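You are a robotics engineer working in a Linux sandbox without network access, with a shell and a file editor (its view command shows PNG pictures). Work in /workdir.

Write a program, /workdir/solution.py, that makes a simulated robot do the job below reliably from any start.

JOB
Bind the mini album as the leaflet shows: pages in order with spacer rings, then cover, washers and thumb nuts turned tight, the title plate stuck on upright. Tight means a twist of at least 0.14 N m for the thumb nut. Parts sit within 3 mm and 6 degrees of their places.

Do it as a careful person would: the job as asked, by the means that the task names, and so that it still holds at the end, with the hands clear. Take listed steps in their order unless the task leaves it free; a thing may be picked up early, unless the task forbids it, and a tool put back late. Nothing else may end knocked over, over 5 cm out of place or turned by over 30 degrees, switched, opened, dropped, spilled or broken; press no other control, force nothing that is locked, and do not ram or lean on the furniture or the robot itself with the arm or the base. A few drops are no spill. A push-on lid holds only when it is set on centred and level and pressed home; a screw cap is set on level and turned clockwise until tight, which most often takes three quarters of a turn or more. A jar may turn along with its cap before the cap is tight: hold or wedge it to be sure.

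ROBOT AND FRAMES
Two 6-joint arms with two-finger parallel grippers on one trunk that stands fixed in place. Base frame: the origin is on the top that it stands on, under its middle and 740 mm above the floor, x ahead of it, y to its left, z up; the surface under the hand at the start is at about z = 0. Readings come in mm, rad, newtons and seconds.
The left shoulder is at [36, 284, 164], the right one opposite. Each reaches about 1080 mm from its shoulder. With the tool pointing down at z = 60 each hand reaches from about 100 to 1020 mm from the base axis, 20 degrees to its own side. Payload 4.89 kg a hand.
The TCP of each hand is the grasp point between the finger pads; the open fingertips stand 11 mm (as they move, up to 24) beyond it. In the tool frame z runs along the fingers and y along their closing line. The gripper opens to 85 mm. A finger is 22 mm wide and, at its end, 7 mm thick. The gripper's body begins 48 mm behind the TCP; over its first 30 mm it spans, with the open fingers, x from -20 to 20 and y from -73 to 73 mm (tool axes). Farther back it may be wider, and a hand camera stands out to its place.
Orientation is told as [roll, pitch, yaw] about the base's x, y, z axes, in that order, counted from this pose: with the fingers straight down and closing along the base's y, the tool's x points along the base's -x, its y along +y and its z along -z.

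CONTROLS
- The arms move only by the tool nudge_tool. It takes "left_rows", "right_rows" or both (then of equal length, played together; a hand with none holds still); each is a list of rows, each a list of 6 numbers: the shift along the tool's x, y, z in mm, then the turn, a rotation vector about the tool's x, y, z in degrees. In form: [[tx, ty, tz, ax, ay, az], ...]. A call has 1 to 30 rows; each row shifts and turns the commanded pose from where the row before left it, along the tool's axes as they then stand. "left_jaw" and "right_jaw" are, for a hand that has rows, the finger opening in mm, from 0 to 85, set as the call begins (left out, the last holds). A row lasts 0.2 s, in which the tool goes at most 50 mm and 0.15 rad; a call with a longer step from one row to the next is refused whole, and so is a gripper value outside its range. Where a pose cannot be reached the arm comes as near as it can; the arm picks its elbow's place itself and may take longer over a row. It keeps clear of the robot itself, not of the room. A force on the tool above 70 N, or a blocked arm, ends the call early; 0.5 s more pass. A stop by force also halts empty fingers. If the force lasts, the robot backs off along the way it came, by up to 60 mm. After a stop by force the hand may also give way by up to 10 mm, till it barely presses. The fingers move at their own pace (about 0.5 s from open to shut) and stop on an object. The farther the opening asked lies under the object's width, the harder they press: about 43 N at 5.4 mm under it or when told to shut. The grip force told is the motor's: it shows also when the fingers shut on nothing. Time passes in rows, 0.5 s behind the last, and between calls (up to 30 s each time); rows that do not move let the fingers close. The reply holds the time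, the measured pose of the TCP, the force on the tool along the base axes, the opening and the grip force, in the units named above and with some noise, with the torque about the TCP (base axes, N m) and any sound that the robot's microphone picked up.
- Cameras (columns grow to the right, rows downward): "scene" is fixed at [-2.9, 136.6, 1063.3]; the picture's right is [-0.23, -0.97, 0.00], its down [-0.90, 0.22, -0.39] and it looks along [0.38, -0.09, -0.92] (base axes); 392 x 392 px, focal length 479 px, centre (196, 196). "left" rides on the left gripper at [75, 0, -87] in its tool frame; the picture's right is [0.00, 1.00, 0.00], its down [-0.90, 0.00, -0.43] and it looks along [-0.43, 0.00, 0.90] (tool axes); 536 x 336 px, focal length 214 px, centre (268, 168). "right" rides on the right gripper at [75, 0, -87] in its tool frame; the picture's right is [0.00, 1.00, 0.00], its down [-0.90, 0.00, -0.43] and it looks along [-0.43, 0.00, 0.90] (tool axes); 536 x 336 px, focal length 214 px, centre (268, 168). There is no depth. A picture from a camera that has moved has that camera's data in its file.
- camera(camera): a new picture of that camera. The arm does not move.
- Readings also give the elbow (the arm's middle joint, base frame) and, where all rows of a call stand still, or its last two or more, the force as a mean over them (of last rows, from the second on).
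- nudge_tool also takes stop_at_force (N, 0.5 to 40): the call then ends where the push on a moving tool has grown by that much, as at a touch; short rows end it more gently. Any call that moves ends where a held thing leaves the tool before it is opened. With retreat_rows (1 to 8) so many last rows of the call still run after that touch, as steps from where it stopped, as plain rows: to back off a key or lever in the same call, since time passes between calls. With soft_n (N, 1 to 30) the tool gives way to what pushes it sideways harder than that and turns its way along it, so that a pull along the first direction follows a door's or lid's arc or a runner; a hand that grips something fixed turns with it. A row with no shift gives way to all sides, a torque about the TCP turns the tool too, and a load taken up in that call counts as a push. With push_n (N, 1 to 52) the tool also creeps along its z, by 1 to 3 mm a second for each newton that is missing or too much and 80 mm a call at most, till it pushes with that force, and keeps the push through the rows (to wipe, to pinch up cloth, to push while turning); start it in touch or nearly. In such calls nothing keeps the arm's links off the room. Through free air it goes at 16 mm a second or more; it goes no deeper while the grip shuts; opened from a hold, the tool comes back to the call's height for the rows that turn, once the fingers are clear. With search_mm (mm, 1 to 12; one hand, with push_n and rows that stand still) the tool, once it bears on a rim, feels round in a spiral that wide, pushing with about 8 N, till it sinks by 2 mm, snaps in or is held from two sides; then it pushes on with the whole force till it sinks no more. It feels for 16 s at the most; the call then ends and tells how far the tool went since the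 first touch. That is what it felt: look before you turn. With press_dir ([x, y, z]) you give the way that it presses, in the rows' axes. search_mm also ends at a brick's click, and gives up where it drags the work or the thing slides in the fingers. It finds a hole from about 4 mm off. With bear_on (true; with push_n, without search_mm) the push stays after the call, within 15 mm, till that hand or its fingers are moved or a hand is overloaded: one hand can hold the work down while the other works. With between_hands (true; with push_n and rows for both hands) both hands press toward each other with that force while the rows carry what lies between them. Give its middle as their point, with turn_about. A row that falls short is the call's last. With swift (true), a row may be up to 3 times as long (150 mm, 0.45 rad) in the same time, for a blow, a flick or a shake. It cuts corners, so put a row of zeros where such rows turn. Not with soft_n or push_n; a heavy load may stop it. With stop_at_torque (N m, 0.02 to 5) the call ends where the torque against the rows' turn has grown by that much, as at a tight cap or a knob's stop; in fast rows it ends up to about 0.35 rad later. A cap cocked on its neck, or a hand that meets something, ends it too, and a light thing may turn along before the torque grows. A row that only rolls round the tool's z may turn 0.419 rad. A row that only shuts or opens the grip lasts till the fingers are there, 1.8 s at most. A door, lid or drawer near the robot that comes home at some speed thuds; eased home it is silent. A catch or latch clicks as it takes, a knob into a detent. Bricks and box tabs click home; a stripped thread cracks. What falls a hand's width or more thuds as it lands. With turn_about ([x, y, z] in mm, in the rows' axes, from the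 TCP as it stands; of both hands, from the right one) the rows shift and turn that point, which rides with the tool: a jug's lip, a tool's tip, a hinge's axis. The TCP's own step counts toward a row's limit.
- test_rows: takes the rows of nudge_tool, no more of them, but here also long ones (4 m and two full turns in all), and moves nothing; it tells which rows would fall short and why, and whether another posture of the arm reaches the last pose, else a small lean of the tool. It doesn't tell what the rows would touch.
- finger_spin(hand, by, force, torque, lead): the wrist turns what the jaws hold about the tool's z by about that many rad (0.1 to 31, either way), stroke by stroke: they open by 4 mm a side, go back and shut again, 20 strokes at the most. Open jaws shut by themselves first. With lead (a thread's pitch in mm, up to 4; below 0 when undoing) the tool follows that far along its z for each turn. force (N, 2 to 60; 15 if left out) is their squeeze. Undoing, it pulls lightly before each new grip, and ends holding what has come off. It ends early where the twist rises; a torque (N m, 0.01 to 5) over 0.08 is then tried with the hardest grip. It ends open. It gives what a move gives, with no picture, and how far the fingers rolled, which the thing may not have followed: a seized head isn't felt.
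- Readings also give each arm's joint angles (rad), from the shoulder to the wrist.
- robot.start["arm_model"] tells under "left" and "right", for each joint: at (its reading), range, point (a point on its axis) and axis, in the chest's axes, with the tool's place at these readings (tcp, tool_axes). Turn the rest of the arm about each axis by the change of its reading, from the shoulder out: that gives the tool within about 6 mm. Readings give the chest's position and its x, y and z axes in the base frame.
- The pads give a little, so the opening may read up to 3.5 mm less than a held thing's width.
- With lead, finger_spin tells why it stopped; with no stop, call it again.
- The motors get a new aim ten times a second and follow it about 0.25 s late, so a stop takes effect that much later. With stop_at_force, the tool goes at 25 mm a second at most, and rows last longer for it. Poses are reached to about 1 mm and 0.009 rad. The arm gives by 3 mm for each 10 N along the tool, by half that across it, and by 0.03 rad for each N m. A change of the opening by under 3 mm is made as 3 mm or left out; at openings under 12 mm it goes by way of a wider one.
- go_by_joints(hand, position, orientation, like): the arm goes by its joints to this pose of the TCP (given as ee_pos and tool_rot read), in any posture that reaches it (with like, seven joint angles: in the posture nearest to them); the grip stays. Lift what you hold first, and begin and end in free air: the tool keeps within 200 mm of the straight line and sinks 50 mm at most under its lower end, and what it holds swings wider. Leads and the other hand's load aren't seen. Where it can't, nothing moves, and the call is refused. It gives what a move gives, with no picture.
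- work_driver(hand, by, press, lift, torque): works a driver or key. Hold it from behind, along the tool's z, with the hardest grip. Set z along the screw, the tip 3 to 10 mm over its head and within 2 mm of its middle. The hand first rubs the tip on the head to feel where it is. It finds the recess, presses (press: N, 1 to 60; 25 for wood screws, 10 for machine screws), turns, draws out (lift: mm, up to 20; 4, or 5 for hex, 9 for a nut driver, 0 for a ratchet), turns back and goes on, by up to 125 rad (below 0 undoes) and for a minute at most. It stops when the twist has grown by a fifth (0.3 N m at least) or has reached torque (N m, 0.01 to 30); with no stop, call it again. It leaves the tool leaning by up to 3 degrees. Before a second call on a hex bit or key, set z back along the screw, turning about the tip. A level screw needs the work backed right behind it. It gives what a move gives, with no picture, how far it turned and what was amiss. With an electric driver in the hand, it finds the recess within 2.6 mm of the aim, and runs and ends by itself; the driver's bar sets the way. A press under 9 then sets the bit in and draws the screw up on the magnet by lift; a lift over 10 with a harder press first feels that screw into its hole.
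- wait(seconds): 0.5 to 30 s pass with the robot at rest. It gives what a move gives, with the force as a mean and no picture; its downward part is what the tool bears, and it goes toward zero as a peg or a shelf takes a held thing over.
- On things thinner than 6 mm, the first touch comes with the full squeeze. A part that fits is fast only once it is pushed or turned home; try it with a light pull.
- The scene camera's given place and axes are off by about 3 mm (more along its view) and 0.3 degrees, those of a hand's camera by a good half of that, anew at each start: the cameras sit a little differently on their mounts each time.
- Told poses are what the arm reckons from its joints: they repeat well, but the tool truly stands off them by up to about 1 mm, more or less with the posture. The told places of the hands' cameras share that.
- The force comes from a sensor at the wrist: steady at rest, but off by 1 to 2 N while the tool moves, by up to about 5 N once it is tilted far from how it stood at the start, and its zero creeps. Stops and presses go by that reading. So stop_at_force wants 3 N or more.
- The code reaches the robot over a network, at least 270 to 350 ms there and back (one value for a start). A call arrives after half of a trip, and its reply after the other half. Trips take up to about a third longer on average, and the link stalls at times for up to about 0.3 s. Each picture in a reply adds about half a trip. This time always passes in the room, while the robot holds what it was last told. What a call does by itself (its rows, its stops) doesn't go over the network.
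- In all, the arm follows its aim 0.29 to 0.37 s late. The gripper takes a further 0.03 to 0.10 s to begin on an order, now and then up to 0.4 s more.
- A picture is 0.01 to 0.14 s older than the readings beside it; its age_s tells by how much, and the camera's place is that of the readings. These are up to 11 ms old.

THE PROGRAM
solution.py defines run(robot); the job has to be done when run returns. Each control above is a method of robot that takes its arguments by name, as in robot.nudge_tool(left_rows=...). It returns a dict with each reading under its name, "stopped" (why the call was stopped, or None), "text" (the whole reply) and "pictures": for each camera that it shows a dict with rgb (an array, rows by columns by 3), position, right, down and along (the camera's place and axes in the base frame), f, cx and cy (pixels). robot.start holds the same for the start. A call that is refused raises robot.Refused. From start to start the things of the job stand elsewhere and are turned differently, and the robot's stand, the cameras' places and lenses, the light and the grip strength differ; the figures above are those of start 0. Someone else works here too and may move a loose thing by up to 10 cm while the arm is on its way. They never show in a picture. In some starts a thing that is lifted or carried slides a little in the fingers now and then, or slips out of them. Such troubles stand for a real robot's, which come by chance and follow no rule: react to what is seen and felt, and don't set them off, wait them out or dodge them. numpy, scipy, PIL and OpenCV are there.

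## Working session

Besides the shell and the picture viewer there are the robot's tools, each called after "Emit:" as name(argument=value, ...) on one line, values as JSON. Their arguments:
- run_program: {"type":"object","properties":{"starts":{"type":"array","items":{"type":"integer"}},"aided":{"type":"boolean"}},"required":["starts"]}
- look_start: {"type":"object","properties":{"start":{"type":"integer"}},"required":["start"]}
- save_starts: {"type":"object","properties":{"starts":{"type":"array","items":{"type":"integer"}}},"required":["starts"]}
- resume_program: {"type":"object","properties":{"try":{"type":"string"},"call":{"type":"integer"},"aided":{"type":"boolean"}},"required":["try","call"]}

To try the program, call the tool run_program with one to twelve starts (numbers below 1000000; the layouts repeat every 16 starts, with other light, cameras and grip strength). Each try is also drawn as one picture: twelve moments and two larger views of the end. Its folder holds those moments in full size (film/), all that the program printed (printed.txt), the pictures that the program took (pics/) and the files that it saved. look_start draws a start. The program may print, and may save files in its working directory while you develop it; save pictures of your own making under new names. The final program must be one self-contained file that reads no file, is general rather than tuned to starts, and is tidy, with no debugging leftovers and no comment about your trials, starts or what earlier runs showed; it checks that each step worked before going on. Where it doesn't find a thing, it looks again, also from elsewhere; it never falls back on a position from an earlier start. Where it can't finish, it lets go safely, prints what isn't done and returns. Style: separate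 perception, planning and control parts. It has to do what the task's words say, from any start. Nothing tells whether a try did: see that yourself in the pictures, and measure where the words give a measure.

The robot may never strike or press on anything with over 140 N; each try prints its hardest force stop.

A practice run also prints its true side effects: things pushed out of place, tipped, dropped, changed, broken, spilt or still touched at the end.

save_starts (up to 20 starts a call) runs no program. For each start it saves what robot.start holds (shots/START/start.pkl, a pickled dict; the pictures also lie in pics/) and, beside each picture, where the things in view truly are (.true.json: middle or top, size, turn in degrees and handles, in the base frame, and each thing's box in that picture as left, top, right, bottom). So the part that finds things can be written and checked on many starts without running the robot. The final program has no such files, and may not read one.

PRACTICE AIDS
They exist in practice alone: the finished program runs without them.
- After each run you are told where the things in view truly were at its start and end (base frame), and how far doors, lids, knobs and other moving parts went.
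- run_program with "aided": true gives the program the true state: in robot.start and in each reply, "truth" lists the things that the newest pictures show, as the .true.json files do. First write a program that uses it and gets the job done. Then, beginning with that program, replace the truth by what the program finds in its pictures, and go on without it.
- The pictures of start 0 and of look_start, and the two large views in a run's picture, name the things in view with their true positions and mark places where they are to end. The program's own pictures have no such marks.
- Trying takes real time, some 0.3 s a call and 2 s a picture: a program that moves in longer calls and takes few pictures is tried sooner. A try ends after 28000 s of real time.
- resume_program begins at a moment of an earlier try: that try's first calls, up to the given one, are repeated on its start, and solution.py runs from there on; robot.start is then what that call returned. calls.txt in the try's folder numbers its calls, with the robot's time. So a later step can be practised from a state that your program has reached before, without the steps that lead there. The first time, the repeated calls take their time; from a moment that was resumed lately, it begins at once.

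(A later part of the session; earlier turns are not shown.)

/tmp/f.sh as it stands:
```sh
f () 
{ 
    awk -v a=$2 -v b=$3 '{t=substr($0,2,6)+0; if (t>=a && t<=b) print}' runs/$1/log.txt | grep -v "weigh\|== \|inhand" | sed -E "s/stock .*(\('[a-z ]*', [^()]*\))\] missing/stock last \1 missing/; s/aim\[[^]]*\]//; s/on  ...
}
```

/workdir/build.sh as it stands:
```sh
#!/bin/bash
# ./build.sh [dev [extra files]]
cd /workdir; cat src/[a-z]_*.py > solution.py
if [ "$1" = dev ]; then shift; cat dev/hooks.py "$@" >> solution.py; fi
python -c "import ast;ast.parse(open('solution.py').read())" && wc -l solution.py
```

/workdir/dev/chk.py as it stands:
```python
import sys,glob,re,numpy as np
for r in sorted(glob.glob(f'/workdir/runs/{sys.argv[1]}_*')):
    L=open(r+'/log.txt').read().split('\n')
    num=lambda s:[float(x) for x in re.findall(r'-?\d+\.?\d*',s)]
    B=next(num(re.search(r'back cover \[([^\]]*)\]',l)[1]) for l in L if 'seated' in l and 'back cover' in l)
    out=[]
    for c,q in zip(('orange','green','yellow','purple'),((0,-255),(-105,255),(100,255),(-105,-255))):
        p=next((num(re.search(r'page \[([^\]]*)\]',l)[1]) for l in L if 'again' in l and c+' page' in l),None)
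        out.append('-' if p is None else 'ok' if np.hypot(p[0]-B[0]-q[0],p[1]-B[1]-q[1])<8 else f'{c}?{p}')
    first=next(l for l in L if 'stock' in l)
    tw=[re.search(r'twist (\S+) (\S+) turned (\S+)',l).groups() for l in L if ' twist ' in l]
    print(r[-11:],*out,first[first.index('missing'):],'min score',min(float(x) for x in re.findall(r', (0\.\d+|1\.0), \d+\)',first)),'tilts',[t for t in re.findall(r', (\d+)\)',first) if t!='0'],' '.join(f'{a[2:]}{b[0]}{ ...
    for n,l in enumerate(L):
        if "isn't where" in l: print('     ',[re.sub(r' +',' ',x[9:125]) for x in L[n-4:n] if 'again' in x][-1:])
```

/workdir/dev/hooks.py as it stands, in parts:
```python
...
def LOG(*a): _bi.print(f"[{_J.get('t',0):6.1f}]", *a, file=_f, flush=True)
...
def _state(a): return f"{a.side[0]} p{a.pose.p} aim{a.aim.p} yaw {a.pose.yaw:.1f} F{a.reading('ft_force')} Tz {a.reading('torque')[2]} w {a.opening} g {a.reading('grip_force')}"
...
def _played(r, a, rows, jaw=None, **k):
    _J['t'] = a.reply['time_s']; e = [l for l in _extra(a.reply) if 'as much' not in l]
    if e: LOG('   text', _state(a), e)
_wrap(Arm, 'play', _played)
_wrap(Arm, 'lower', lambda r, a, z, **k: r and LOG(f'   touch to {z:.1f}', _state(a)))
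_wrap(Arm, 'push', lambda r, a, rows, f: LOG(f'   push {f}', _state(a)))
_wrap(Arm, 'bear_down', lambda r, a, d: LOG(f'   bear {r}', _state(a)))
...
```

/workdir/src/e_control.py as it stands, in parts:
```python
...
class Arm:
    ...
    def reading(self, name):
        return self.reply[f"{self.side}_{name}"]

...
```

Emit:
run_program(starts=[96,97,98,99,100,101,102,103,104,105,106,107])

```text
start 96: the program ran to its end; ended at 1438 s after 633 calls; force stops 0; side effects: none; picture: runs/092_start96/film.png
truly, at the start (base frame, mm): album page middle [370.0, -170.0, 21.0], turned -90.0 degrees; spacer ring middle [471.0, 23.0, 12.0], turned -134.0 degrees; spacer ring middle [281.0, 208.0, 12.0], turned 68.0 degrees; album page middle [265.0, 340.0, 21.0], turned -90.0 degrees; spacer ring middle [175.0, -5.0, 4.0], turned -117.0 degrees; spacer ring middle [135.0, 12.0, 4.0], turned -107.0 degrees; album page middle [470.0, 340.0, 21.0], turned -90.0 degrees; spacer ring middle [388.0, 233.0, 12.0], turned 178.0 degrees; spacer ring middle [340.0, -26.0, 12.0], turned -156.0 degrees; album page middle [265.0, -170.0, 21.0], turned -90.0 degrees; spacer ring middle [575.0, 354.0, 4.0], turned -108.0 degrees; spacer ring middle [200.0, -140.0, 12.0], turned -157.0 degrees; album front cover middle [471.0, -170.0, 18.0], turned -90.0 degrees; title plate middle [370.0, 340.0, 19.0], turned -90.0 degrees; flower washer middle [460.0, 210.0, 18.0], turned -90.0 degrees; flower washer middle [460.0, -40.0, 18.0], turned -90.0 degrees
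truly, at the end (base frame, mm): album page middle [370.0, 86.0, 17.0], turned -91.0 degrees; album page middle [370.0, 85.0, 28.0], turned -91.0 degrees; album page middle [370.0, 86.0, 39.0], turned -91.0 degrees; album front cover middle [370.0, 86.0, 57.0], turned -91.0 degrees; title plate middle [362.0, 87.0, 62.0], turned -91.0 degrees; flower washer middle [390.0, 128.0, 60.0], turned -91.0 degrees; flower washer middle [389.0, 43.0, 60.0], turned -92.0 degrees; thumb nut middle [390.0, 127.0, 68.0], turned 171.0 degrees; thumb nut middle [389.0, 43.0, 68.0], turned -180.0 degrees; album back cover middle [370.0, 86.0, 40.0], turned -91.0 degrees; album project board middle [355.0, 85.0, 8.0], turned -90.0 degrees; album leaflet middle [616.0, 85.0, 133.0], turned -90.0 degrees
The album is bound.

start 97: the program ran to its end; ended at 1423 s after 640 calls; force stops 0; side effects: none; picture: runs/092_start97/film.png
truly, at the start (base frame, mm): album page middle [370.0, -170.0, 21.0], turned -90.0 degrees; spacer ring middle [555.0, 414.0, 4.0], turned -50.0 degrees; spacer ring middle [362.0, 205.0, 12.0], turned 8.0 degrees; album page middle [265.0, 340.0, 21.0], turned -90.0 degrees; spacer ring middle [265.0, 83.0, 12.0], turned 166.0 degrees; spacer ring middle [194.0, -242.0, 12.0], turned -54.0 degrees; album page middle [470.0, 340.0, 21.0], turned -90.0 degrees; spacer ring middle [334.0, -73.0, 12.0], turned -128.0 degrees; spacer ring middle [158.0, -25.0, 4.0], turned -15.0 degrees; album page middle [265.0, -170.0, 21.0], turned -90.0 degrees; spacer ring middle [116.0, 177.0, 4.0], turned 142.0 degrees; spacer ring middle [401.0, -25.0, 12.0], turned 82.0 degrees; album front cover middle [471.0, -170.0, 18.0], turned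 -90.0 degrees; title plate middle [370.0, 340.0, 19.0], turned -90.0 degrees; flower washer middle [460.0, 210.0, 18.0], turned -90.0 degrees; flower washer middle [460.0, -40.0, 18.0], turned -90.0 degrees
truly, at the end (base frame, mm): album page middle [370.0, 85.0, 17.0], turned -91.0 degrees; album page middle [370.0, 86.0, 28.0], turned -91.0 degrees; album page middle [370.0, 86.0, 39.0], turned -91.0 degrees; album front cover middle [370.0, 86.0, 57.0], turned -91.0 degrees; title plate middle [362.0, 87.0, 62.0], turned -91.0 degrees; flower washer middle [390.0, 127.0, 60.0], turned -92.0 degrees; flower washer middle [389.0, 43.0, 60.0], turned -91.0 degrees; thumb nut middle [389.0, 43.0, 68.0], turned 55.0 degrees; thumb nut middle [390.0, 127.0, 68.0], turned -28.0 degrees; album back cover middle [370.0, 86.0, 40.0], turned -91.0 degrees; album project board middle [355.0, 85.0, 8.0], turned -90.0 degrees; album leaflet middle [616.0, 85.0, 133.0], turned -90.0 degrees
The album is bound.

start 98: the program ran to its end; ended at 1564 s after 869 calls; force stops 0; side effects: none; picture: runs/092_start98/film.png
truly, at the start (base frame, mm): album page middle [320.0, -170.0, 21.0], turned -90.0 degrees; spacer ring middle [208.0, -84.0, 12.0], turned 87.0 degrees; spacer ring middle [217.0, 39.0, 12.0], turned -77.0 degrees; album page middle [215.0, 340.0, 21.0], turned -90.0 degrees; spacer ring middle [142.0, 93.0, 12.0], turned 106.0 degrees; spacer ring middle [150.0, -204.0, 12.0], turned -109.0 degrees; album page middle [420.0, 340.0, 21.0], turned -90.0 degrees; spacer ring middle [360.0, -8.0, 12.0], turned 126.0 degrees; spacer ring middle [56.0, 158.0, 4.0], turned 90.0 degrees; album page middle [215.0, -170.0, 21.0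], turned -90.0 degrees; spacer ring middle [309.0, 286.0, 12.0], turned -108.0 degrees; spacer ring middle [215.0, 170.0, 12.0], turned -32.0 degrees; album front cover middle [421.0, -170.0, 18.0], turned -90.0 degrees; title plate middle [320.0, 340.0, 19.0], turned -90.0 degrees; flower washer middle [410.0, 210.0, 18.0], turned -90.0 degrees; flower washer middle [410.0, -40.0, 18.0], turned -90.0 degrees
truly, at the end (base frame, mm): album page middle [319.0, 85.0, 17.0], turned -90.0 degrees; album page middle [319.0, 85.0, 28.0], turned -90.0 degrees; album page middle [319.0, 85.0, 39.0], turned -90.0 degrees; album page middle [319.0, 85.0, 50.0], turned -90.0 degrees; album front cover middle [319.0, 86.0, 57.0], turned -90.0 degrees; title plate middle [310.0, 86.0, 62.0], turned -90.0 degrees; flower washer middle [339.0, 43.0, 60.0], turned -90.0 degrees; flower washer middle [339.0, 128.0, 60.0], turned -90.0 degrees; thumb nut middle [339.0, 43.0, 68.0], turned 179.0 degrees; thumb nut middle [339.0, 127.0, 68.0], turned 150.0 degrees; album back cover middle [320.0, 85.0, 40.0], turned -90.0 degrees; album project board middle [305.0, 85.0, 8.0], turned -90.0 degrees; album leaflet middle [566.0, 85.0, 133.0], turned -90.0 degrees
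spacer ring on the left post at 47 mm: it isn't where it was seen
spacer ring on the left post at 47 mm: it has to be laid down and taken anew
spacer ring on the right post at 47 mm: it has to be laid down and taken anew
The album is bound.

start 99: the program ran to its end; ended at 1402 s after 630 calls; force stops 0; side effects: none; picture: runs/092_start99/film.png
truly, at the start (base frame, mm): album page middle [320.0, -220.0, 21.0], turned -90.0 degrees; spacer ring middle [93.0, -49.0, 4.0], turned -85.0 degrees; spacer ring middle [267.0, -189.0, 12.0], turned -94.0 degrees; album page middle [215.0, 290.0, 21.0], turned -90.0 degrees; spacer ring middle [112.0, 153.0, 4.0], turned -44.0 degrees; spacer ring middle [288.0, -107.0, 12.0], turned 1.0 degrees; album page middle [420.0, 290.0, 21.0], turned -90.0 degrees; spacer ring middle [167.0, -4.0, 12.0], turned 115.0 degrees; spacer ring middle [88.0, 112.0, 4.0], turned -123.0 degrees; album page middle [215.0, -220.0, 21.0], turned -90.0 degrees; spacer ring middle [224.0, -9.0, 12.0], turned -177.0 degrees; spacer ring middle [308.0, 206.0, 12.0], turned -14.0 degrees; album front cover middle [421.0, -220.0, 18.0], turned -90.0 degrees; title plate middle [320.0, 290.0, 19.0], turned -90.0 degrees; flower washer middle [410.0, 160.0, 18.0], turned -90.0 degrees; flower washer middle [410.0, -90.0, 18.0], turned -90.0 degrees
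truly, at the end (base frame, mm): album page middle [320.0, 35.0, 17.0], turned -90.0 degrees; album page middle [320.0, 36.0, 28.0], turned -90.0 degrees; album page middle [320.0, 36.0, 39.0], turned -90.0 degrees; album front cover middle [320.0, 36.0, 57.0], turned -90.0 degrees; title plate middle [311.0, 36.0, 62.0], turned -90.0 degrees; flower washer middle [339.0, 78.0, 60.0], turned -90.0 degrees; flower washer middle [340.0, -7.0, 60.0], turned -89.0 degrees; thumb nut middle [339.0, 78.0, 68.0], turned -97.0 degrees; thumb nut middle [340.0, -6.0, 68.0], turned 10.0 degrees; album back cover middle [320.0, 36.0, 40.0], turned -90.0 degrees; album project board middle [305.0, 35.0, 8.0], turned -90.0 degrees; album leaflet middle [566.0, 35.0, 133.0], turned -90.0 degrees
The album is bound.

start 100: the program ran to its end; ended at 1313 s after 566 calls; force stops 0; side effects: none; picture: runs/092_start100/film.png
truly, at the start (base frame, mm): album page middle [370.0, -270.0, 21.0], turned -90.0 degrees; spacer ring middle [414.0, 169.0, 12.0], turned 121.0 degrees; spacer ring middle [234.0, 34.0, 12.0], turned -148.0 degrees; album page middle [265.0, 240.0, 21.0], turned -90.0 degrees; spacer ring middle [229.0, -180.0, 12.0], turned -154.0 degrees; spacer ring middle [307.0, -47.0, 12.0], turned 133.0 degrees; album page middle [470.0, 240.0, 21.0], turned -90.0 degrees; spacer ring middle [385.0, 91.0, 12.0], turned 97.0 degrees; spacer ring middle [224.0, 144.0, 12.0], turned 93.0 degrees; album page middle [265.0, -270.0, 21.0], turned -90.0 degrees; spacer ring middle [158.0, 101.0, 4.0], turned -82.0 degrees; spacer ring middle [249.0, -11.0, 12.0], turned 27.0 degrees; album front cover middle [471.0, -270.0, 18.0], turned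 -90.0 degrees; title plate middle [370.0, 240.0, 19.0], turned -90.0 degrees; flower washer middle [460.0, 110.0, 18.0], turned -90.0 degrees; flower washer middle [460.0, -140.0, 18.0], turned -90.0 degrees
truly, at the end (base frame, mm): album page middle [370.0, -15.0, 17.0], turned -91.0 degrees; album page middle [370.0, -15.0, 28.0], turned -91.0 degrees; album page middle [370.0, -15.0, 39.0], turned -91.0 degrees; album front cover middle [370.0, -15.0, 57.0], turned -91.0 degrees; title plate middle [361.0, -15.0, 62.0], turned -91.0 degrees; flower washer middle [389.0, -57.0, 60.0], turned -91.0 degrees; flower washer middle [390.0, 27.0, 60.0], turned -92.0 degrees; thumb nut middle [389.0, -57.0, 68.0], turned 151.0 degrees; thumb nut middle [390.0, 27.0, 68.0], turned -66.0 degrees; album back cover middle [370.0, -15.0, 40.0], turned -91.0 degrees; album project board middle [355.0, -15.0, 8.0], turned -90.0 degrees; album leaflet middle [616.0, -15.0, 133.0], turned -90.0 degrees
The album is bound.

start 101: the program ran to its end; ended at 1819 s after 1325 calls; force stops 0; side effects: none; picture: runs/092_start101/film.png
truly, at the start (base frame, mm): album page middle [320.0, -170.0, 21.0], turned -90.0 degrees; spacer ring middle [157.0, -136.0, 12.0], turned -83.0 degrees; spacer ring middle [132.0, 219.0, 8.0], turned 158.0 degrees; album page middle [215.0, 340.0, 21.0], turned -90.0 degrees; spacer ring middle [267.0, 297.0, 12.0], turned -49.0 degrees; album page middle [420.0, 340.0, 21.0], turned -90.0 degrees; spacer ring middle [147.0, 98.0, 12.0], turned -32.0 degrees; spacer ring middle [295.0, 219.0, 12.0], turned 102.0 degrees; album page middle [215.0, -170.0, 21.0], turned -90.0 degrees; spacer ring middle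 [259.0, 184.0, 12.0], turned 178.0 degrees; spacer ring middle [183.0, -72.0, 12.0], turned -43.0 degrees; album front cover middle [421.0, -170.0, 18.0], turned -90.0 degrees; title plate middle [320.0, 340.0, 19.0], turned -90.0 degrees; flower washer middle [410.0, 210.0, 18.0], turned -90.0 degrees; flower washer middle [410.0, -40.0, 18.0], turned -90.0 degrees; thumb nut middle [420.0, 145.0, 14.0], turned -90.0 degrees
truly, at the end (base frame, mm): album page middle [320.0, 83.0, 17.0], turned -90.0 degrees; album page middle [320.0, 84.0, 28.0], turned -90.0 degrees; album page middle [320.0, 84.0, 39.0], turned -90.0 degrees; album page middle [320.0, 84.0, 50.0], turned -90.0 degrees; album front cover middle [320.0, 84.0, 57.0], turned -90.0 degrees; title plate middle [312.0, 84.0, 62.0], turned -91.0 degrees; flower washer middle [340.0, 41.0, 60.0], turned -90.0 degrees; flower washer middle [340.0, 126.0, 60.0], turned -91.0 degrees; thumb nut middle [340.0, 42.0, 68.0], turned 148.0 degrees; thumb nut middle [340.0, 126.0, 68.0], turned 170.0 degrees; album back cover middle [320.0, 84.0, 40.0], turned -90.0 degrees; album project board middle [305.0, 84.0, 8.0], turned -90.0 degrees; album leaflet middle [567.0, 85.0, 133.0], turned -90.0 degrees
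spacer ring on the left post at 36 mm: it has to be laid down and taken anew
spacer ring on the right post at 47 mm: it has to be laid down and taken anew
The album is bound.

start 102: the program ran to its end; ended at 1444 s after 633 calls; force stops 0; side effects: none; picture: runs/092_start102/film.png
truly, at the start (base frame, mm): album page middle [370.0, -220.0, 21.0], turned -90.0 degrees; spacer ring middle [286.0, 35.0, 12.0], turned -72.0 degrees; spacer ring middle [202.0, -203.0, 12.0], turned 80.0 degrees; album page middle [265.0, 290.0, 21.0], turned -90.0 degrees; spacer ring middle [117.0, 123.0, 4.0], turned 16.0 degrees; spacer ring middle [213.0, -126.0, 12.0], turned -153.0 degrees; album page middle [470.0, 290.0, 21.0], turned -90.0 degrees; spacer ring middle [424.0, -37.0, 12.0], turned 150.0 degrees; album page middle [265.0, -220.0, 21.0], turned -90.0 degrees; spacer ring middle [183.0, 81.0, 8.0], turned 6.0 degrees; spacer ring middle [338.0, 209.0, 12.0], turned -175.0 degrees; album front cover middle [471.0, -220.0, 18.0], turned -90.0 degrees; title plate middle [370.0, 290.0, 19.0], turned -90.0 degrees; flower washer middle [460.0, 160.0, 18.0], turned -90.0 degrees; flower washer middle [460.0, -90.0, 18.0], turned -90.0 degrees; thumb nut middle [470.0, 95.0, 14.0], turned -90.0 degrees
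truly, at the end (base frame, mm): album page middle [370.0, 35.0, 17.0], turned -90.0 degrees; album page middle [370.0, 35.0, 28.0], turned -90.0 degrees; album page middle [370.0, 35.0, 39.0], turned -91.0 degrees; album front cover middle [370.0, 35.0, 57.0], turned -91.0 degrees; title plate middle [361.0, 35.0, 62.0], turned -91.0 degrees; flower washer middle [389.0, -7.0, 60.0], turned -91.0 degrees; flower washer middle [390.0, 77.0, 60.0], turned -92.0 degrees; thumb nut middle [390.0, 77.0, 68.0], turned 150.0 degrees; thumb nut middle [390.0, -7.0, 68.0], turned -107.0 degrees; album back cover middle [370.0, 35.0, 40.0], turned -90.0 degrees; album project board middle [355.0, 35.0, 8.0], turned -90.0 degrees; album leaflet middle [616.0, 35.0, 133.0], turned -90.0 degrees
spacer ring on the right post at 47 mm: it has to be laid down and taken anew
The album is bound.

start 103: the program ran to its end; ended at 1326 s after 572 calls; force stops 0; side effects: none; picture: runs/092_start103/film.png
truly, at the start (base frame, mm): album page middle [370.0, -270.0, 21.0], turned -90.0 degrees; spacer ring middle [280.0, -105.0, 12.0], turned 92.0 degrees; spacer ring middle [198.0, -89.0, 12.0], turned -112.0 degrees; album page middle [265.0, 240.0, 21.0], turned -90.0 degrees; spacer ring middle [414.0, 250.0, 12.0], turned 118.0 degrees; spacer ring middle [282.0, -13.0, 12.0], turned 85.0 degrees; album page middle [470.0, 240.0, 21.0], turned -90.0 degrees; spacer ring middle [426.0, 340.0, 4.0], turned -175.0 degrees; spacer ring middle [289.0, -66.0, 12.0], turned -109.0 degrees; album page middle [265.0, -270.0, 21.0], turned -90.0 degrees; spacer ring middle [327.0, 339.0, 4.0], turned 91.0 degrees; spacer ring middle [341.0, 84.0,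 12.0], turned 81.0 degrees; album front cover middle [471.0, -270.0, 18.0], turned -90.0 degrees; title plate middle [370.0, 240.0, 19.0], turned -90.0 degrees; flower washer middle [460.0, 110.0, 18.0], turned -90.0 degrees; flower washer middle [460.0, -140.0, 18.0], turned -90.0 degrees
truly, at the end (base frame, mm): album page middle [370.0, -15.0, 17.0], turned -90.0 degrees; album page middle [370.0, -15.0, 28.0], turned -90.0 degrees; album page middle [370.0, -15.0, 39.0], turned -90.0 degrees; album page middle [369.0, -15.0, 50.0], turned -90.0 degrees; album front cover middle [370.0, -15.0, 57.0], turned -90.0 degrees; title plate middle [362.0, -15.0, 62.0], turned -91.0 degrees; flower washer middle [389.0, -57.0, 60.0], turned -91.0 degrees; flower washer middle [389.0, 27.0, 60.0], turned -91.0 degrees; thumb nut middle [389.0, -57.0, 68.0], turned 93.0 degrees; thumb nut middle [389.0, 27.0, 68.0], turned 163.0 degrees; album back cover middle [370.0, -15.0, 40.0], turned -90.0 degrees; album project board middle [355.0, -15.0, 8.0], turned -90.0 degrees; album leaflet middle [616.0, -15.0, 133.0], turned -90.0 degrees
The album is bound.

start 104: the program ran to its end; ended at 1642 s after 799 calls; force stops 0; side effects: none; picture: runs/092_start104/film.png
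truly, at the start (base frame, mm): album page middle [320.0, -170.0, 21.0], turned -90.0 degrees; spacer ring middle [90.0, -5.0, 4.0], turned 59.0 degrees; spacer ring middle [242.0, 73.0, 12.0], turned -72.0 degrees; album page middle [215.0, 340.0, 21.0], turned -90.0 degrees; spacer ring middle [436.0, -1.0, 12.0], turned 177.0 degrees; spacer ring middle [197.0, 258.0, 12.0], turned -87.0 degrees; album page middle [420.0, 340.0, 21.0], turned -90.0 degrees; spacer ring middle [152.0, 106.0, 12.0], turned -177.0 degrees; spacer ring middle [344.0, 185.0, 12.0], turned -93.0 degrees; album page middle [215.0, -170.0, 21.0], turned -90.0 degrees; spacer ring middle [264.0, 218.0, 12.0], turned 46.0 degrees; spacer ring middle [392.0, 88.0, 12.0], turned -16.0 degrees; album front cover middle [421.0, -170.0, 18.0], turned -90.0 degrees; title plate middle [320.0, 340.0, 19.0], turned -90.0 degrees; flower washer middle [410.0, 210.0, 18.0], turned -90.0 degrees; flower washer middle [410.0, -40.0, 18.0], turned -90.0 degrees
truly, at the end (base frame, mm): album page middle [320.0, 86.0, 17.0], turned -91.0 degrees; album page middle [320.0, 85.0, 28.0], turned -91.0 degrees; album page middle [320.0, 85.0, 39.0], turned -91.0 degrees; album page middle [320.0, 85.0, 50.0], turned -91.0 degrees; album front cover middle [320.0, 85.0, 57.0], turned -91.0 degrees; title plate middle [312.0, 86.0, 62.0], turned -91.0 degrees; flower washer middle [339.0, 43.0, 60.0], turned -90.0 degrees; flower washer middle [340.0, 127.0, 60.0], turned -92.0 degrees; thumb nut middle [340.0, 127.0, 68.0], turned 166.0 degrees; thumb nut middle [339.0, 43.0, 68.0], turned -168.0 degrees; album back cover middle [320.0, 85.0, 40.0], turned -91.0 degrees; album project board middle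 [305.0, 85.0, 8.0], turned -90.0 degrees; album leaflet middle [566.0, 85.0, 133.0], turned -90.0 degrees
spacer ring on the left post at 15 mm: it isn't where it was seen
spacer ring on the left post at 47 mm: it has to be laid down and taken anew
spacer ring on the right post at 47 mm: it isn't where it was seen
The album is bound.

start 105: the program ran to its end; ended at 1686 s after 768 calls; force stops 0; side effects: none; picture: runs/092_start105/film.png
truly, at the start (base frame, mm): album page middle [320.0, -220.0, 21.0], turned -90.0 degrees; album page middle [215.0, 290.0, 21.0], turned -90.0 degrees; album page middle [420.0, 290.0, 21.0], turned -90.0 degrees; album page middle [215.0, -220.0, 21.0], turned -90.0 degrees; spacer ring middle [523.0, 329.0, 4.0], turned -119.0 degrees; spacer ring middle [294.0, 237.0, 12.0], turned 35.0 degrees; album front cover middle [421.0, -220.0, 18.0], turned -90.0 degrees; title plate middle [320.0, 290.0, 19.0], turned -90.0 degrees; flower washer middle [410.0, 160.0, 18.0], turned -90.0 degrees; flower washer middle [410.0, -90.0, 18.0], turned -90.0 degrees; thumb nut middle [420.0, 95.0, 14.0], turned -90.0 degrees; thumb nut middle [500.0, -223.0, 6.0], turned -163.0 degrees; album leaflet middle [566.0, 35.0, 133.0], turned -90.0 degrees; cotton napkin middle [304.0, -438.0, 23.0], its own corners [[310.0, -448.0, 1.0], [264.0, -535.0, 1.0], [329.0, -464.0, 1.0], [351.0, -316.0, 1.0]], 21% lying open; album back cover middle [320.0, 35.0, 40.0], turned -90.0 degrees; album project board middle [305.0, 35.0, 8.0], turned -90.0 degrees
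truly, at the end (base frame, mm): album page middle [319.0, 35.0, 17.0], turned -90.0 degrees; album page middle [320.0, 35.0, 28.0], turned -90.0 degrees; album page middle [320.0, 35.0, 39.0], turned -90.0 degrees; album front cover middle [320.0, 35.0, 57.0], turned -90.0 degrees; title plate middle [312.0, 35.0, 62.0], turned -90.0 degrees; flower washer middle [340.0, 77.0, 60.0], turned -91.0 degrees; flower washer middle [339.0, -7.0, 60.0], turned -91.0 degrees; thumb nut middle [340.0, 77.0, 68.0], turned 157.0 degrees; thumb nut middle [339.0, -7.0, 68.0], turned 44.0 degrees; album back cover middle [320.0, 35.0, 40.0], turned -90.0 degrees; album project board middle [305.0, 35.0, 8.0], turned -90.0 degrees; album leaflet middle [566.0, 35.0, 133.0], turned -90.0 degrees
yellow page at 34 mm: the left arm stopped: stopped in row 4 (left hand): the held thing left the tool; the commanded pose is now the measured one
spacer ring on the right post at 47 mm: it has to be laid down and taken anew
thumb nut on the right post at 62 mm: it has to be laid down and taken anew
The album is bound.

start 106: the program ran to its end; ended at 1398 s after 801 calls; force stops 0; side effects: none; picture: runs/092_start106/film.png
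truly, at the start (base frame, mm): album page middle [370.0, -170.0, 21.0], turned -90.0 degrees; spacer ring middle [175.0, -15.0, 4.0], turned -7.0 degrees; spacer ring middle [200.0, 131.0, 12.0], turned 75.0 degrees; album page middle [265.0, 340.0, 21.0], turned -90.0 degrees; spacer ring middle [390.0, -80.0, 12.0], turned 72.0 degrees; spacer ring middle [274.0, 31.0, 12.0], turned -16.0 degrees; album page middle [470.0, 340.0, 21.0], turned -90.0 degrees; spacer ring middle [368.0, 262.0, 12.0], turned -67.0 degrees; spacer ring middle [106.0, -219.0, 4.0], turned -130.0 degrees; album page middle [265.0, -170.0, 21.0], turned -90.0 degrees; spacer ring middle [210.0, 79.0, 12.0], turned 86.0 degrees; spacer ring middle [233.0, 119.0, 12.0], turned 168.0 degrees; album front cover middle [471.0, -170.0, 18.0], turned -90.0 degrees; title plate middle [370.0, 340.0, 19.0], turned -90.0 degrees; flower washer middle [460.0, 210.0, 18.0], turned -90.0 degrees; flower washer middle [460.0, -40.0, 18.0], turned -90.0 degrees
truly, at the end (base frame, mm): album page middle [369.0, 85.0, 17.0], turned -90.0 degrees; album page middle [369.0, 85.0, 28.0], turned -90.0 degrees; album page middle [370.0, 85.0, 39.0], turned -91.0 degrees; album front cover middle [370.0, 86.0, 57.0], turned -91.0 degrees; title plate middle [361.0, 87.0, 62.0], turned -91.0 degrees; flower washer middle [389.0, 43.0, 60.0], turned -91.0 degrees; flower washer middle [390.0, 127.0, 60.0], turned -91.0 degrees; thumb nut middle [390.0, 127.0, 68.0], turned 161.0 degrees; thumb nut middle [389.0, 43.0, 68.0], turned 23.0 degrees; album back cover middle [370.0, 85.0, 40.0], turned -90.0 degrees; album project board middle [355.0, 85.0, 8.0], turned -90.0 degrees; album leaflet middle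 [616.0, 85.0, 133.0], turned -90.0 degrees
The album is bound.

start 107: the program ran to its end; ended at 1442 s after 713 calls; force stops 0; side effects: none; picture: runs/092_start107/film.png
truly, at the start (base frame, mm): album page middle [320.0, -220.0, 21.0], turned -90.0 degrees; spacer ring middle [317.0, -62.0, 12.0], turned -75.0 degrees; album page middle [215.0, 290.0, 21.0], turned -90.0 degrees; spacer ring middle [236.0, 192.0, 12.0], turned 95.0 degrees; spacer ring middle [337.0, -108.0, 12.0], turned -15.0 degrees; album page middle [420.0, 290.0, 21.0], turned -90.0 degrees; spacer ring middle [298.0, 202.0, 12.0], turned -96.0 degrees; spacer ring middle [492.0, -221.0, 4.0], turned -17.0 degrees; album page middle [215.0, -220.0, 21.0], turned -90.0 degrees; spacer ring middle [346.0, 124.0, 12.0], turned 26.0 degrees; album front cover middle [421.0, -220.0, 18.0], turned -90.0 degrees; title plate middle [320.0, 290.0, 19.0], turned -90.0 degrees; flower washer middle [410.0, 160.0, 18.0], turned -90.0 degrees; flower washer middle [410.0, -90.0, 18.0], turned -90.0 degrees; thumb nut middle [420.0, 95.0, 14.0], turned -90.0 degrees; album leaflet middle [566.0, 35.0, 133.0], turned -90.0 degrees
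truly, at the end (base frame, mm): album page middle [320.0, 35.0, 17.0], turned -89.0 degrees; album page middle [320.0, 35.0, 28.0], turned -90.0 degrees; album page middle [320.0, 35.0, 39.0], turned -90.0 degrees; album page middle [320.0, 36.0, 50.0], turned -90.0 degrees; album front cover middle [320.0, 36.0, 57.0], turned -90.0 degrees; title plate middle [312.0, 36.0, 62.0], turned -90.0 degrees; flower washer middle [340.0, -7.0, 60.0], turned -89.0 degrees; flower washer middle [340.0, 77.0, 60.0], turned -90.0 degrees; thumb nut middle [339.0, 77.0, 68.0], turned 145.0 degrees; thumb nut middle [340.0, -7.0, 68.0], turned -24.0 degrees; album back cover middle [320.0, 35.0, 40.0], turned -90.0 degrees; album project board middle [305.0, 35.0, 8.0], turned -90.0 degrees; album leaflet middle [566.0, 35.0, 133.0], turned -90.0 degrees
spacer ring on the left post at 36 mm: it isn't where it was seen
spacer ring on the right post at 47 mm: it has to be laid down and taken anew
The album is bound.
```

```bash
cd /workdir; python dev/chk.py 092 | cut -c1-150; . /tmp/f.sh; grep -n "shove\|SHOV\|touch to.*F\[[-0-9.]*, [-0-9.]*, [1-9][0-9]\." runs/092_start101/log.txt | head -5; awk '{n=split($0,a,"] \\["); if(n>=3){split(a[3],f,"[],]"); m=sqrt(f[1]^2+f[2]^2+f[3]^2); if(m>9) print $1,$2,$3,$4,m}}' runs/092_start101/full.txt | head
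```

```text
92_start100 ok ok ok ok missing [] min score 0.83 tilts [] 16T5 25T9 16T2 25T2
92_start101 ok ok ok ok missing [] min score 0.81 tilts ['41'] 16T2 25T12 16T1 25T2
92_start102 ok ok ok ok missing [] min score 0.74 tilts ['41'] 16T1 25T3 16T2 25T22
92_start103 ok ok ok ok missing [] min score 0.84 tilts [] 16T2 25T22 16T1 25T3
92_start104 ok ok ok ok missing [] min score 0.8 tilts [] 16T17 25F61 16T17 25F61
      [" again #24 spacer ring [391.92 87.82 11.63] yaw -0.0 tilt 0 {'hole': 0.54, 'rim': 0.53} seen 2.0 moved [ 0.01 -0"]
      [" again #110 spacer ring [89.96 -4.45 3.43] yaw -0.0 tilt 0 {'hole': 0.58, 'rim': 0.7} seen 2.0 moved [0.01 0.04 0"]
92_start105 ok ok ok ok missing [] min score 0.63 tilts ['78'] 16T1 25T1 16T1 25T17
92_start106 ok ok ok ok missing [] min score 0.82 tilts [] 16T1 25T24 16T7 25T10
92_start107 ok ok ok ok missing [] min score 0.82 tilts [] 16T2 25T4 16T1 25T2
      [" again #67 spacer ring [235.75 191.87 11.69] yaw 0.0 tilt 0 {'hole': 0.58, 'rim': 0.67} seen 2.0 moved [ 0. -0."]
092_start96 ok ok ok ok missing [] min score 0.79 tilts [] 16T9 25F61 16T2 25T34
092_start97 ok ok ok ok missing [] min score 0.77 tilts [] 16T2 25F60 16T3 25F61
092_start98 ok ok ok ok missing [] min score 0.79 tilts [] 16T2 25T1 16T2 25T5
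      [" again #82 spacer ring [ 57.11 157.44 3.59] yaw 0.0 tilt 0 {'hole': 0.67, 'rim': 0.52} seen 2.0 moved [0.02 0. "]
092_start99 ok ok ok ok missing [] min score 0.83 tilts [] 16T7 25T10 16T2 25T2
1319 1808.5 nudge_ l 19.4381
```

```bash
cd /workdir && cat dev/drop.py; cat dev/stress.py; cat dev/sum.sh; for r in 076 077 078 079 080 081 082 083 084 085 086; do for d in runs/${r}_*; do echo -n "$(basename $d | sed 's/_start/:/') $(tail -1 $d/printed.txt | cut -c1-22) | "; done; echo; done
```

```text
import random as _random
_P = {'spacer ring': 0.12, 'cover': 1.0, 'washer': 0.35, 'thumb nut': 0.25, 'title plate': 0.7}
_put_on = Job.put_on
def _dropping(j, step):
    arm = j.arm
    if 'rng' not in _J: _J['rng'] = _random.Random(int(abs(arm.robot.start['left_ee_pos'][0] * 977))); _J['done'] = set()
    rng = _J['rng']
    if id(step) not in _J['done'] and rng.random() < _P.get(step.kind.name, 0.15):
        _J['done'].add(id(step))
        seat = j.album @ step.seat
        goal = (seat @ j.grasp.hold.inv()).at_height(TRAVEL_HEIGHT)
        rows = arm.rows_along(j.layout.route(arm.aim, goal))
        k = rng.randint(2, len(rows) + 2)
        if k > len(rows):
            j.travel(goal); seated = seat @ j.checked_hold().inv(); j.is_offered = True
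            arm.move(seated.at_height(rng.uniform(STUD_TOP + seated.p[2] - step.seat.p[2] + 1, TRAVEL_HEIGHT)))
        else:
            arm.play(rows[:k])
        LOG('DROP', step, f'row {k}/{len(rows)}', arm.pose.p)
        arm.play((rows[k:] + [STILL] * 2)[:2], step.kind.grip_width + 6)
        arm.set_jaw(step.kind.grip_width - step.kind.squeezes[-1])
        arm.give_up_move('dropped for a test')
    _J['done'].add(id(step))
    return _put_on(j, step)
Job.put_on = _dropping
_print = print
def print(*a):
    LOG('>>', *a)
    if str(a[0]).startswith(('Stopped', 'The album')): _bi.print(*a)
_wrap(None, 'shove', lambda r, a, s, e: LOG('   SHOVED', s.p, e.p, round(s.yaw), _state(a)))
_wrap(None, 'take', lambda r, a, g: type(g) is not Grasp and LOG('   SPECIAL', type(g).__name__, round(g.yaw), g.lean, g.shift))

import random as _random
_DROPS = {'orange page': 1, 'green page': 2, 'yellow page': 3, 'purple page': 3, 'cover': 2}
_put_on, _bind2 = Job.put_on, Job.bind
class _Dropped(Exception): pass
def _dropping(j, step):
    arm = j.arm
    if 'rng' not in _J: _J['rng'] = _random.Random(int(abs(arm.robot.start['left_ee_pos'][0] * 977)) + _J.get('call0', 0)); _J['done'] = {}
    rng = _J['rng']; n = _J['done'].get(id(step), 0)
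    if n < _DROPS.get(step.kind.name, 0):
        _J['done'][id(step)] = n + 1
        goal = (j.album @ step.seat @ j.grasp.hold.inv()).at_height(TRAVEL_HEIGHT)
        j.travel(goal)
        for _ in range(20):
            wild = rng.random() < 0.3
            pose = Pose(goal.p + (rng.uniform(-60, 50), rng.uniform(-75, 75), 8 + 30 * wild),
                        turn('z', rng.uniform(-25, 25)) @ turn('y', rng.uniform(-20, 20) * (1 + 2 * wild)) @ turn('x', rng.uniform(-8, 8)) @ goal.R)
            if j.can_reach(pose, pose @ Pose((0, 0, -25))): break
        arm.move(pose)
        arm.set_jaw(step.kind.grip_width + 8); arm.set_jaw(step.kind.grip_width - step.kind.squeezes[-1])
        arm.move(goal + (0, 0, 30), goal)
        v = arm.look()
        LOG('DROP', step, pose.p - goal.p, [(t['centre'], t['yaw'], t['tilt']) for t in v.truth if step.kind.name[-4:] in t['name'] and (t['tilt'] > 1 or abs(t['yaw'] + 90) > 2)])
        raise _Dropped()
    return _put_on(j, step)
def _bind3(j, step):
    again = False
    while True:
        try:
            if again:
                try:
                    if j.recover(step): return
                except Mishap as m: LOG('first recover', m)
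            return _bind2(j, step)
        except _Dropped: again = True
Job.put_on, Job.bind = _dropping, _bind3
_bs = Job.bind
def _bind4(j, step):
    if step.kind is WASHER and 'washer' not in _DROPS: raise Unfinished('test over')
    return _bs(j, step)
Job.bind = _bind4
def print(*a):
    LOG('>>', *a)
    if str(a[0]).startswith(('Stopped', 'The album')): _bi.print(*a)
_wrap(None, 'shove', lambda r, a, s, e: LOG('   SHOVED', s.p, e.p, round(s.yaw), _state(a)))
_wrap(None, 'take', lambda r, a, g: type(g) is not Grasp and LOG('   SPECIAL', type(g).__name__, round(g.yaw), g.lean, g.shift))
#!/bin/bash
for d in /workdir/runs/$1*; do echo "## $(basename $d)"; grep "DROP\|SHOVED\|SPECIAL\|>> \|Error\|first recover\|refused" $d/log.txt | grep -v ">> bound: spacer\|Not done" | sed -E 's/ at [0-9]+ mm//; s/; the commanded.*//; s/ [lr] p\[.*//' | cut -c1-${2:-150}; done
076:1022 Not done: purple page  | 
077:1060 Stopped: there is no p | 077:1061 Stopped: the green pag | 077:1062 Stopped: the green pag | 077:1063 Stopped: the orange pa | 077:1064 Stopped: no loose yell | 077:1065 Stopped: the green pag | 077:1066 Stopped: the orange pa | 077:1067 Stopped: no loose gree | 077:1068 Stopped: no loose yell | 077:1069 Stopped: there is no p | 077:1070 Stopped: test over | 077:1071 Stopped: no loose gree | 
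078:1072 Stopped: the left arm  | 078:1073 Stopped: test over | 078:1074 Stopped: test over | 078:1075 Stopped: test over | 078:1076 Stopped: no loose cove | 078:1077 Stopped: the yellow pa | 078:1078 Stopped: no loose cove | 078:1079 Stopped: no loose cove | 
079:1080 The album is bound. | 079:1081 The album is bound. | 079:1082 Stopped: the washer on | 079:1083 The album is bound. | 079:1084 Stopped: the title pla | 079:1085 The album is bound. | 079:1086 Stopped: no loose titl | 079:1087 The album is bound. | 
080:1082 Not done: washer on th | 
081:1082 TypeError: can't multi | 
082:1082 Not done: washer on th | 
083:1077 Not done: yellow page  | 
084:1088 Stopped: test over | 084:1089 Stopped: test over | 084:1090 Stopped: no loose yell | 084:1091 Stopped: no loose yell | 084:1092 Stopped: test over | 084:1093 Stopped: test over | 
085:1091 Not done: yellow page  | 
086:1090 Not done: yellow page  | 
```

```bash
cd /workdir && python - <<'E'
s=open('dev/drop.py').read()
s=s.replace("_P = {'spacer ring': 0.12, 'cover': 1.0, 'washer': 0.35, 'thumb nut': 0.25, 'title plate': 0.7}","_P = {'spacer ring': 0.1, 'cover': 0.4, 'washer': 0.35, 'thumb nut': 0.3, 'title plate': 0.6}").replace("_P.get(step.kind.name, 0.15)","_P.get(step.kind.name, 0.4)")
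open('dev/drop.py','w').write(s)
s=open('dev/hooks.py').read()
s=s.replace("""    if e: LOG('   text', _state(a), e)
""","""    if e: LOG('   text', _state(a), e)
    if 'stop_at_torque' in k: LOG('   torque', k['stop_at_torque'], _J.get('tz'), '->', a.reading('torque')[2], 'grip', a.reading('grip_force'), bool(r))
    _J['tz'] = a.reading('torque')[2]
""")
open('dev/hooks.py','w').write(s)
E
./build.sh dev dev/drop.py
```

```text
2349 solution.py
```

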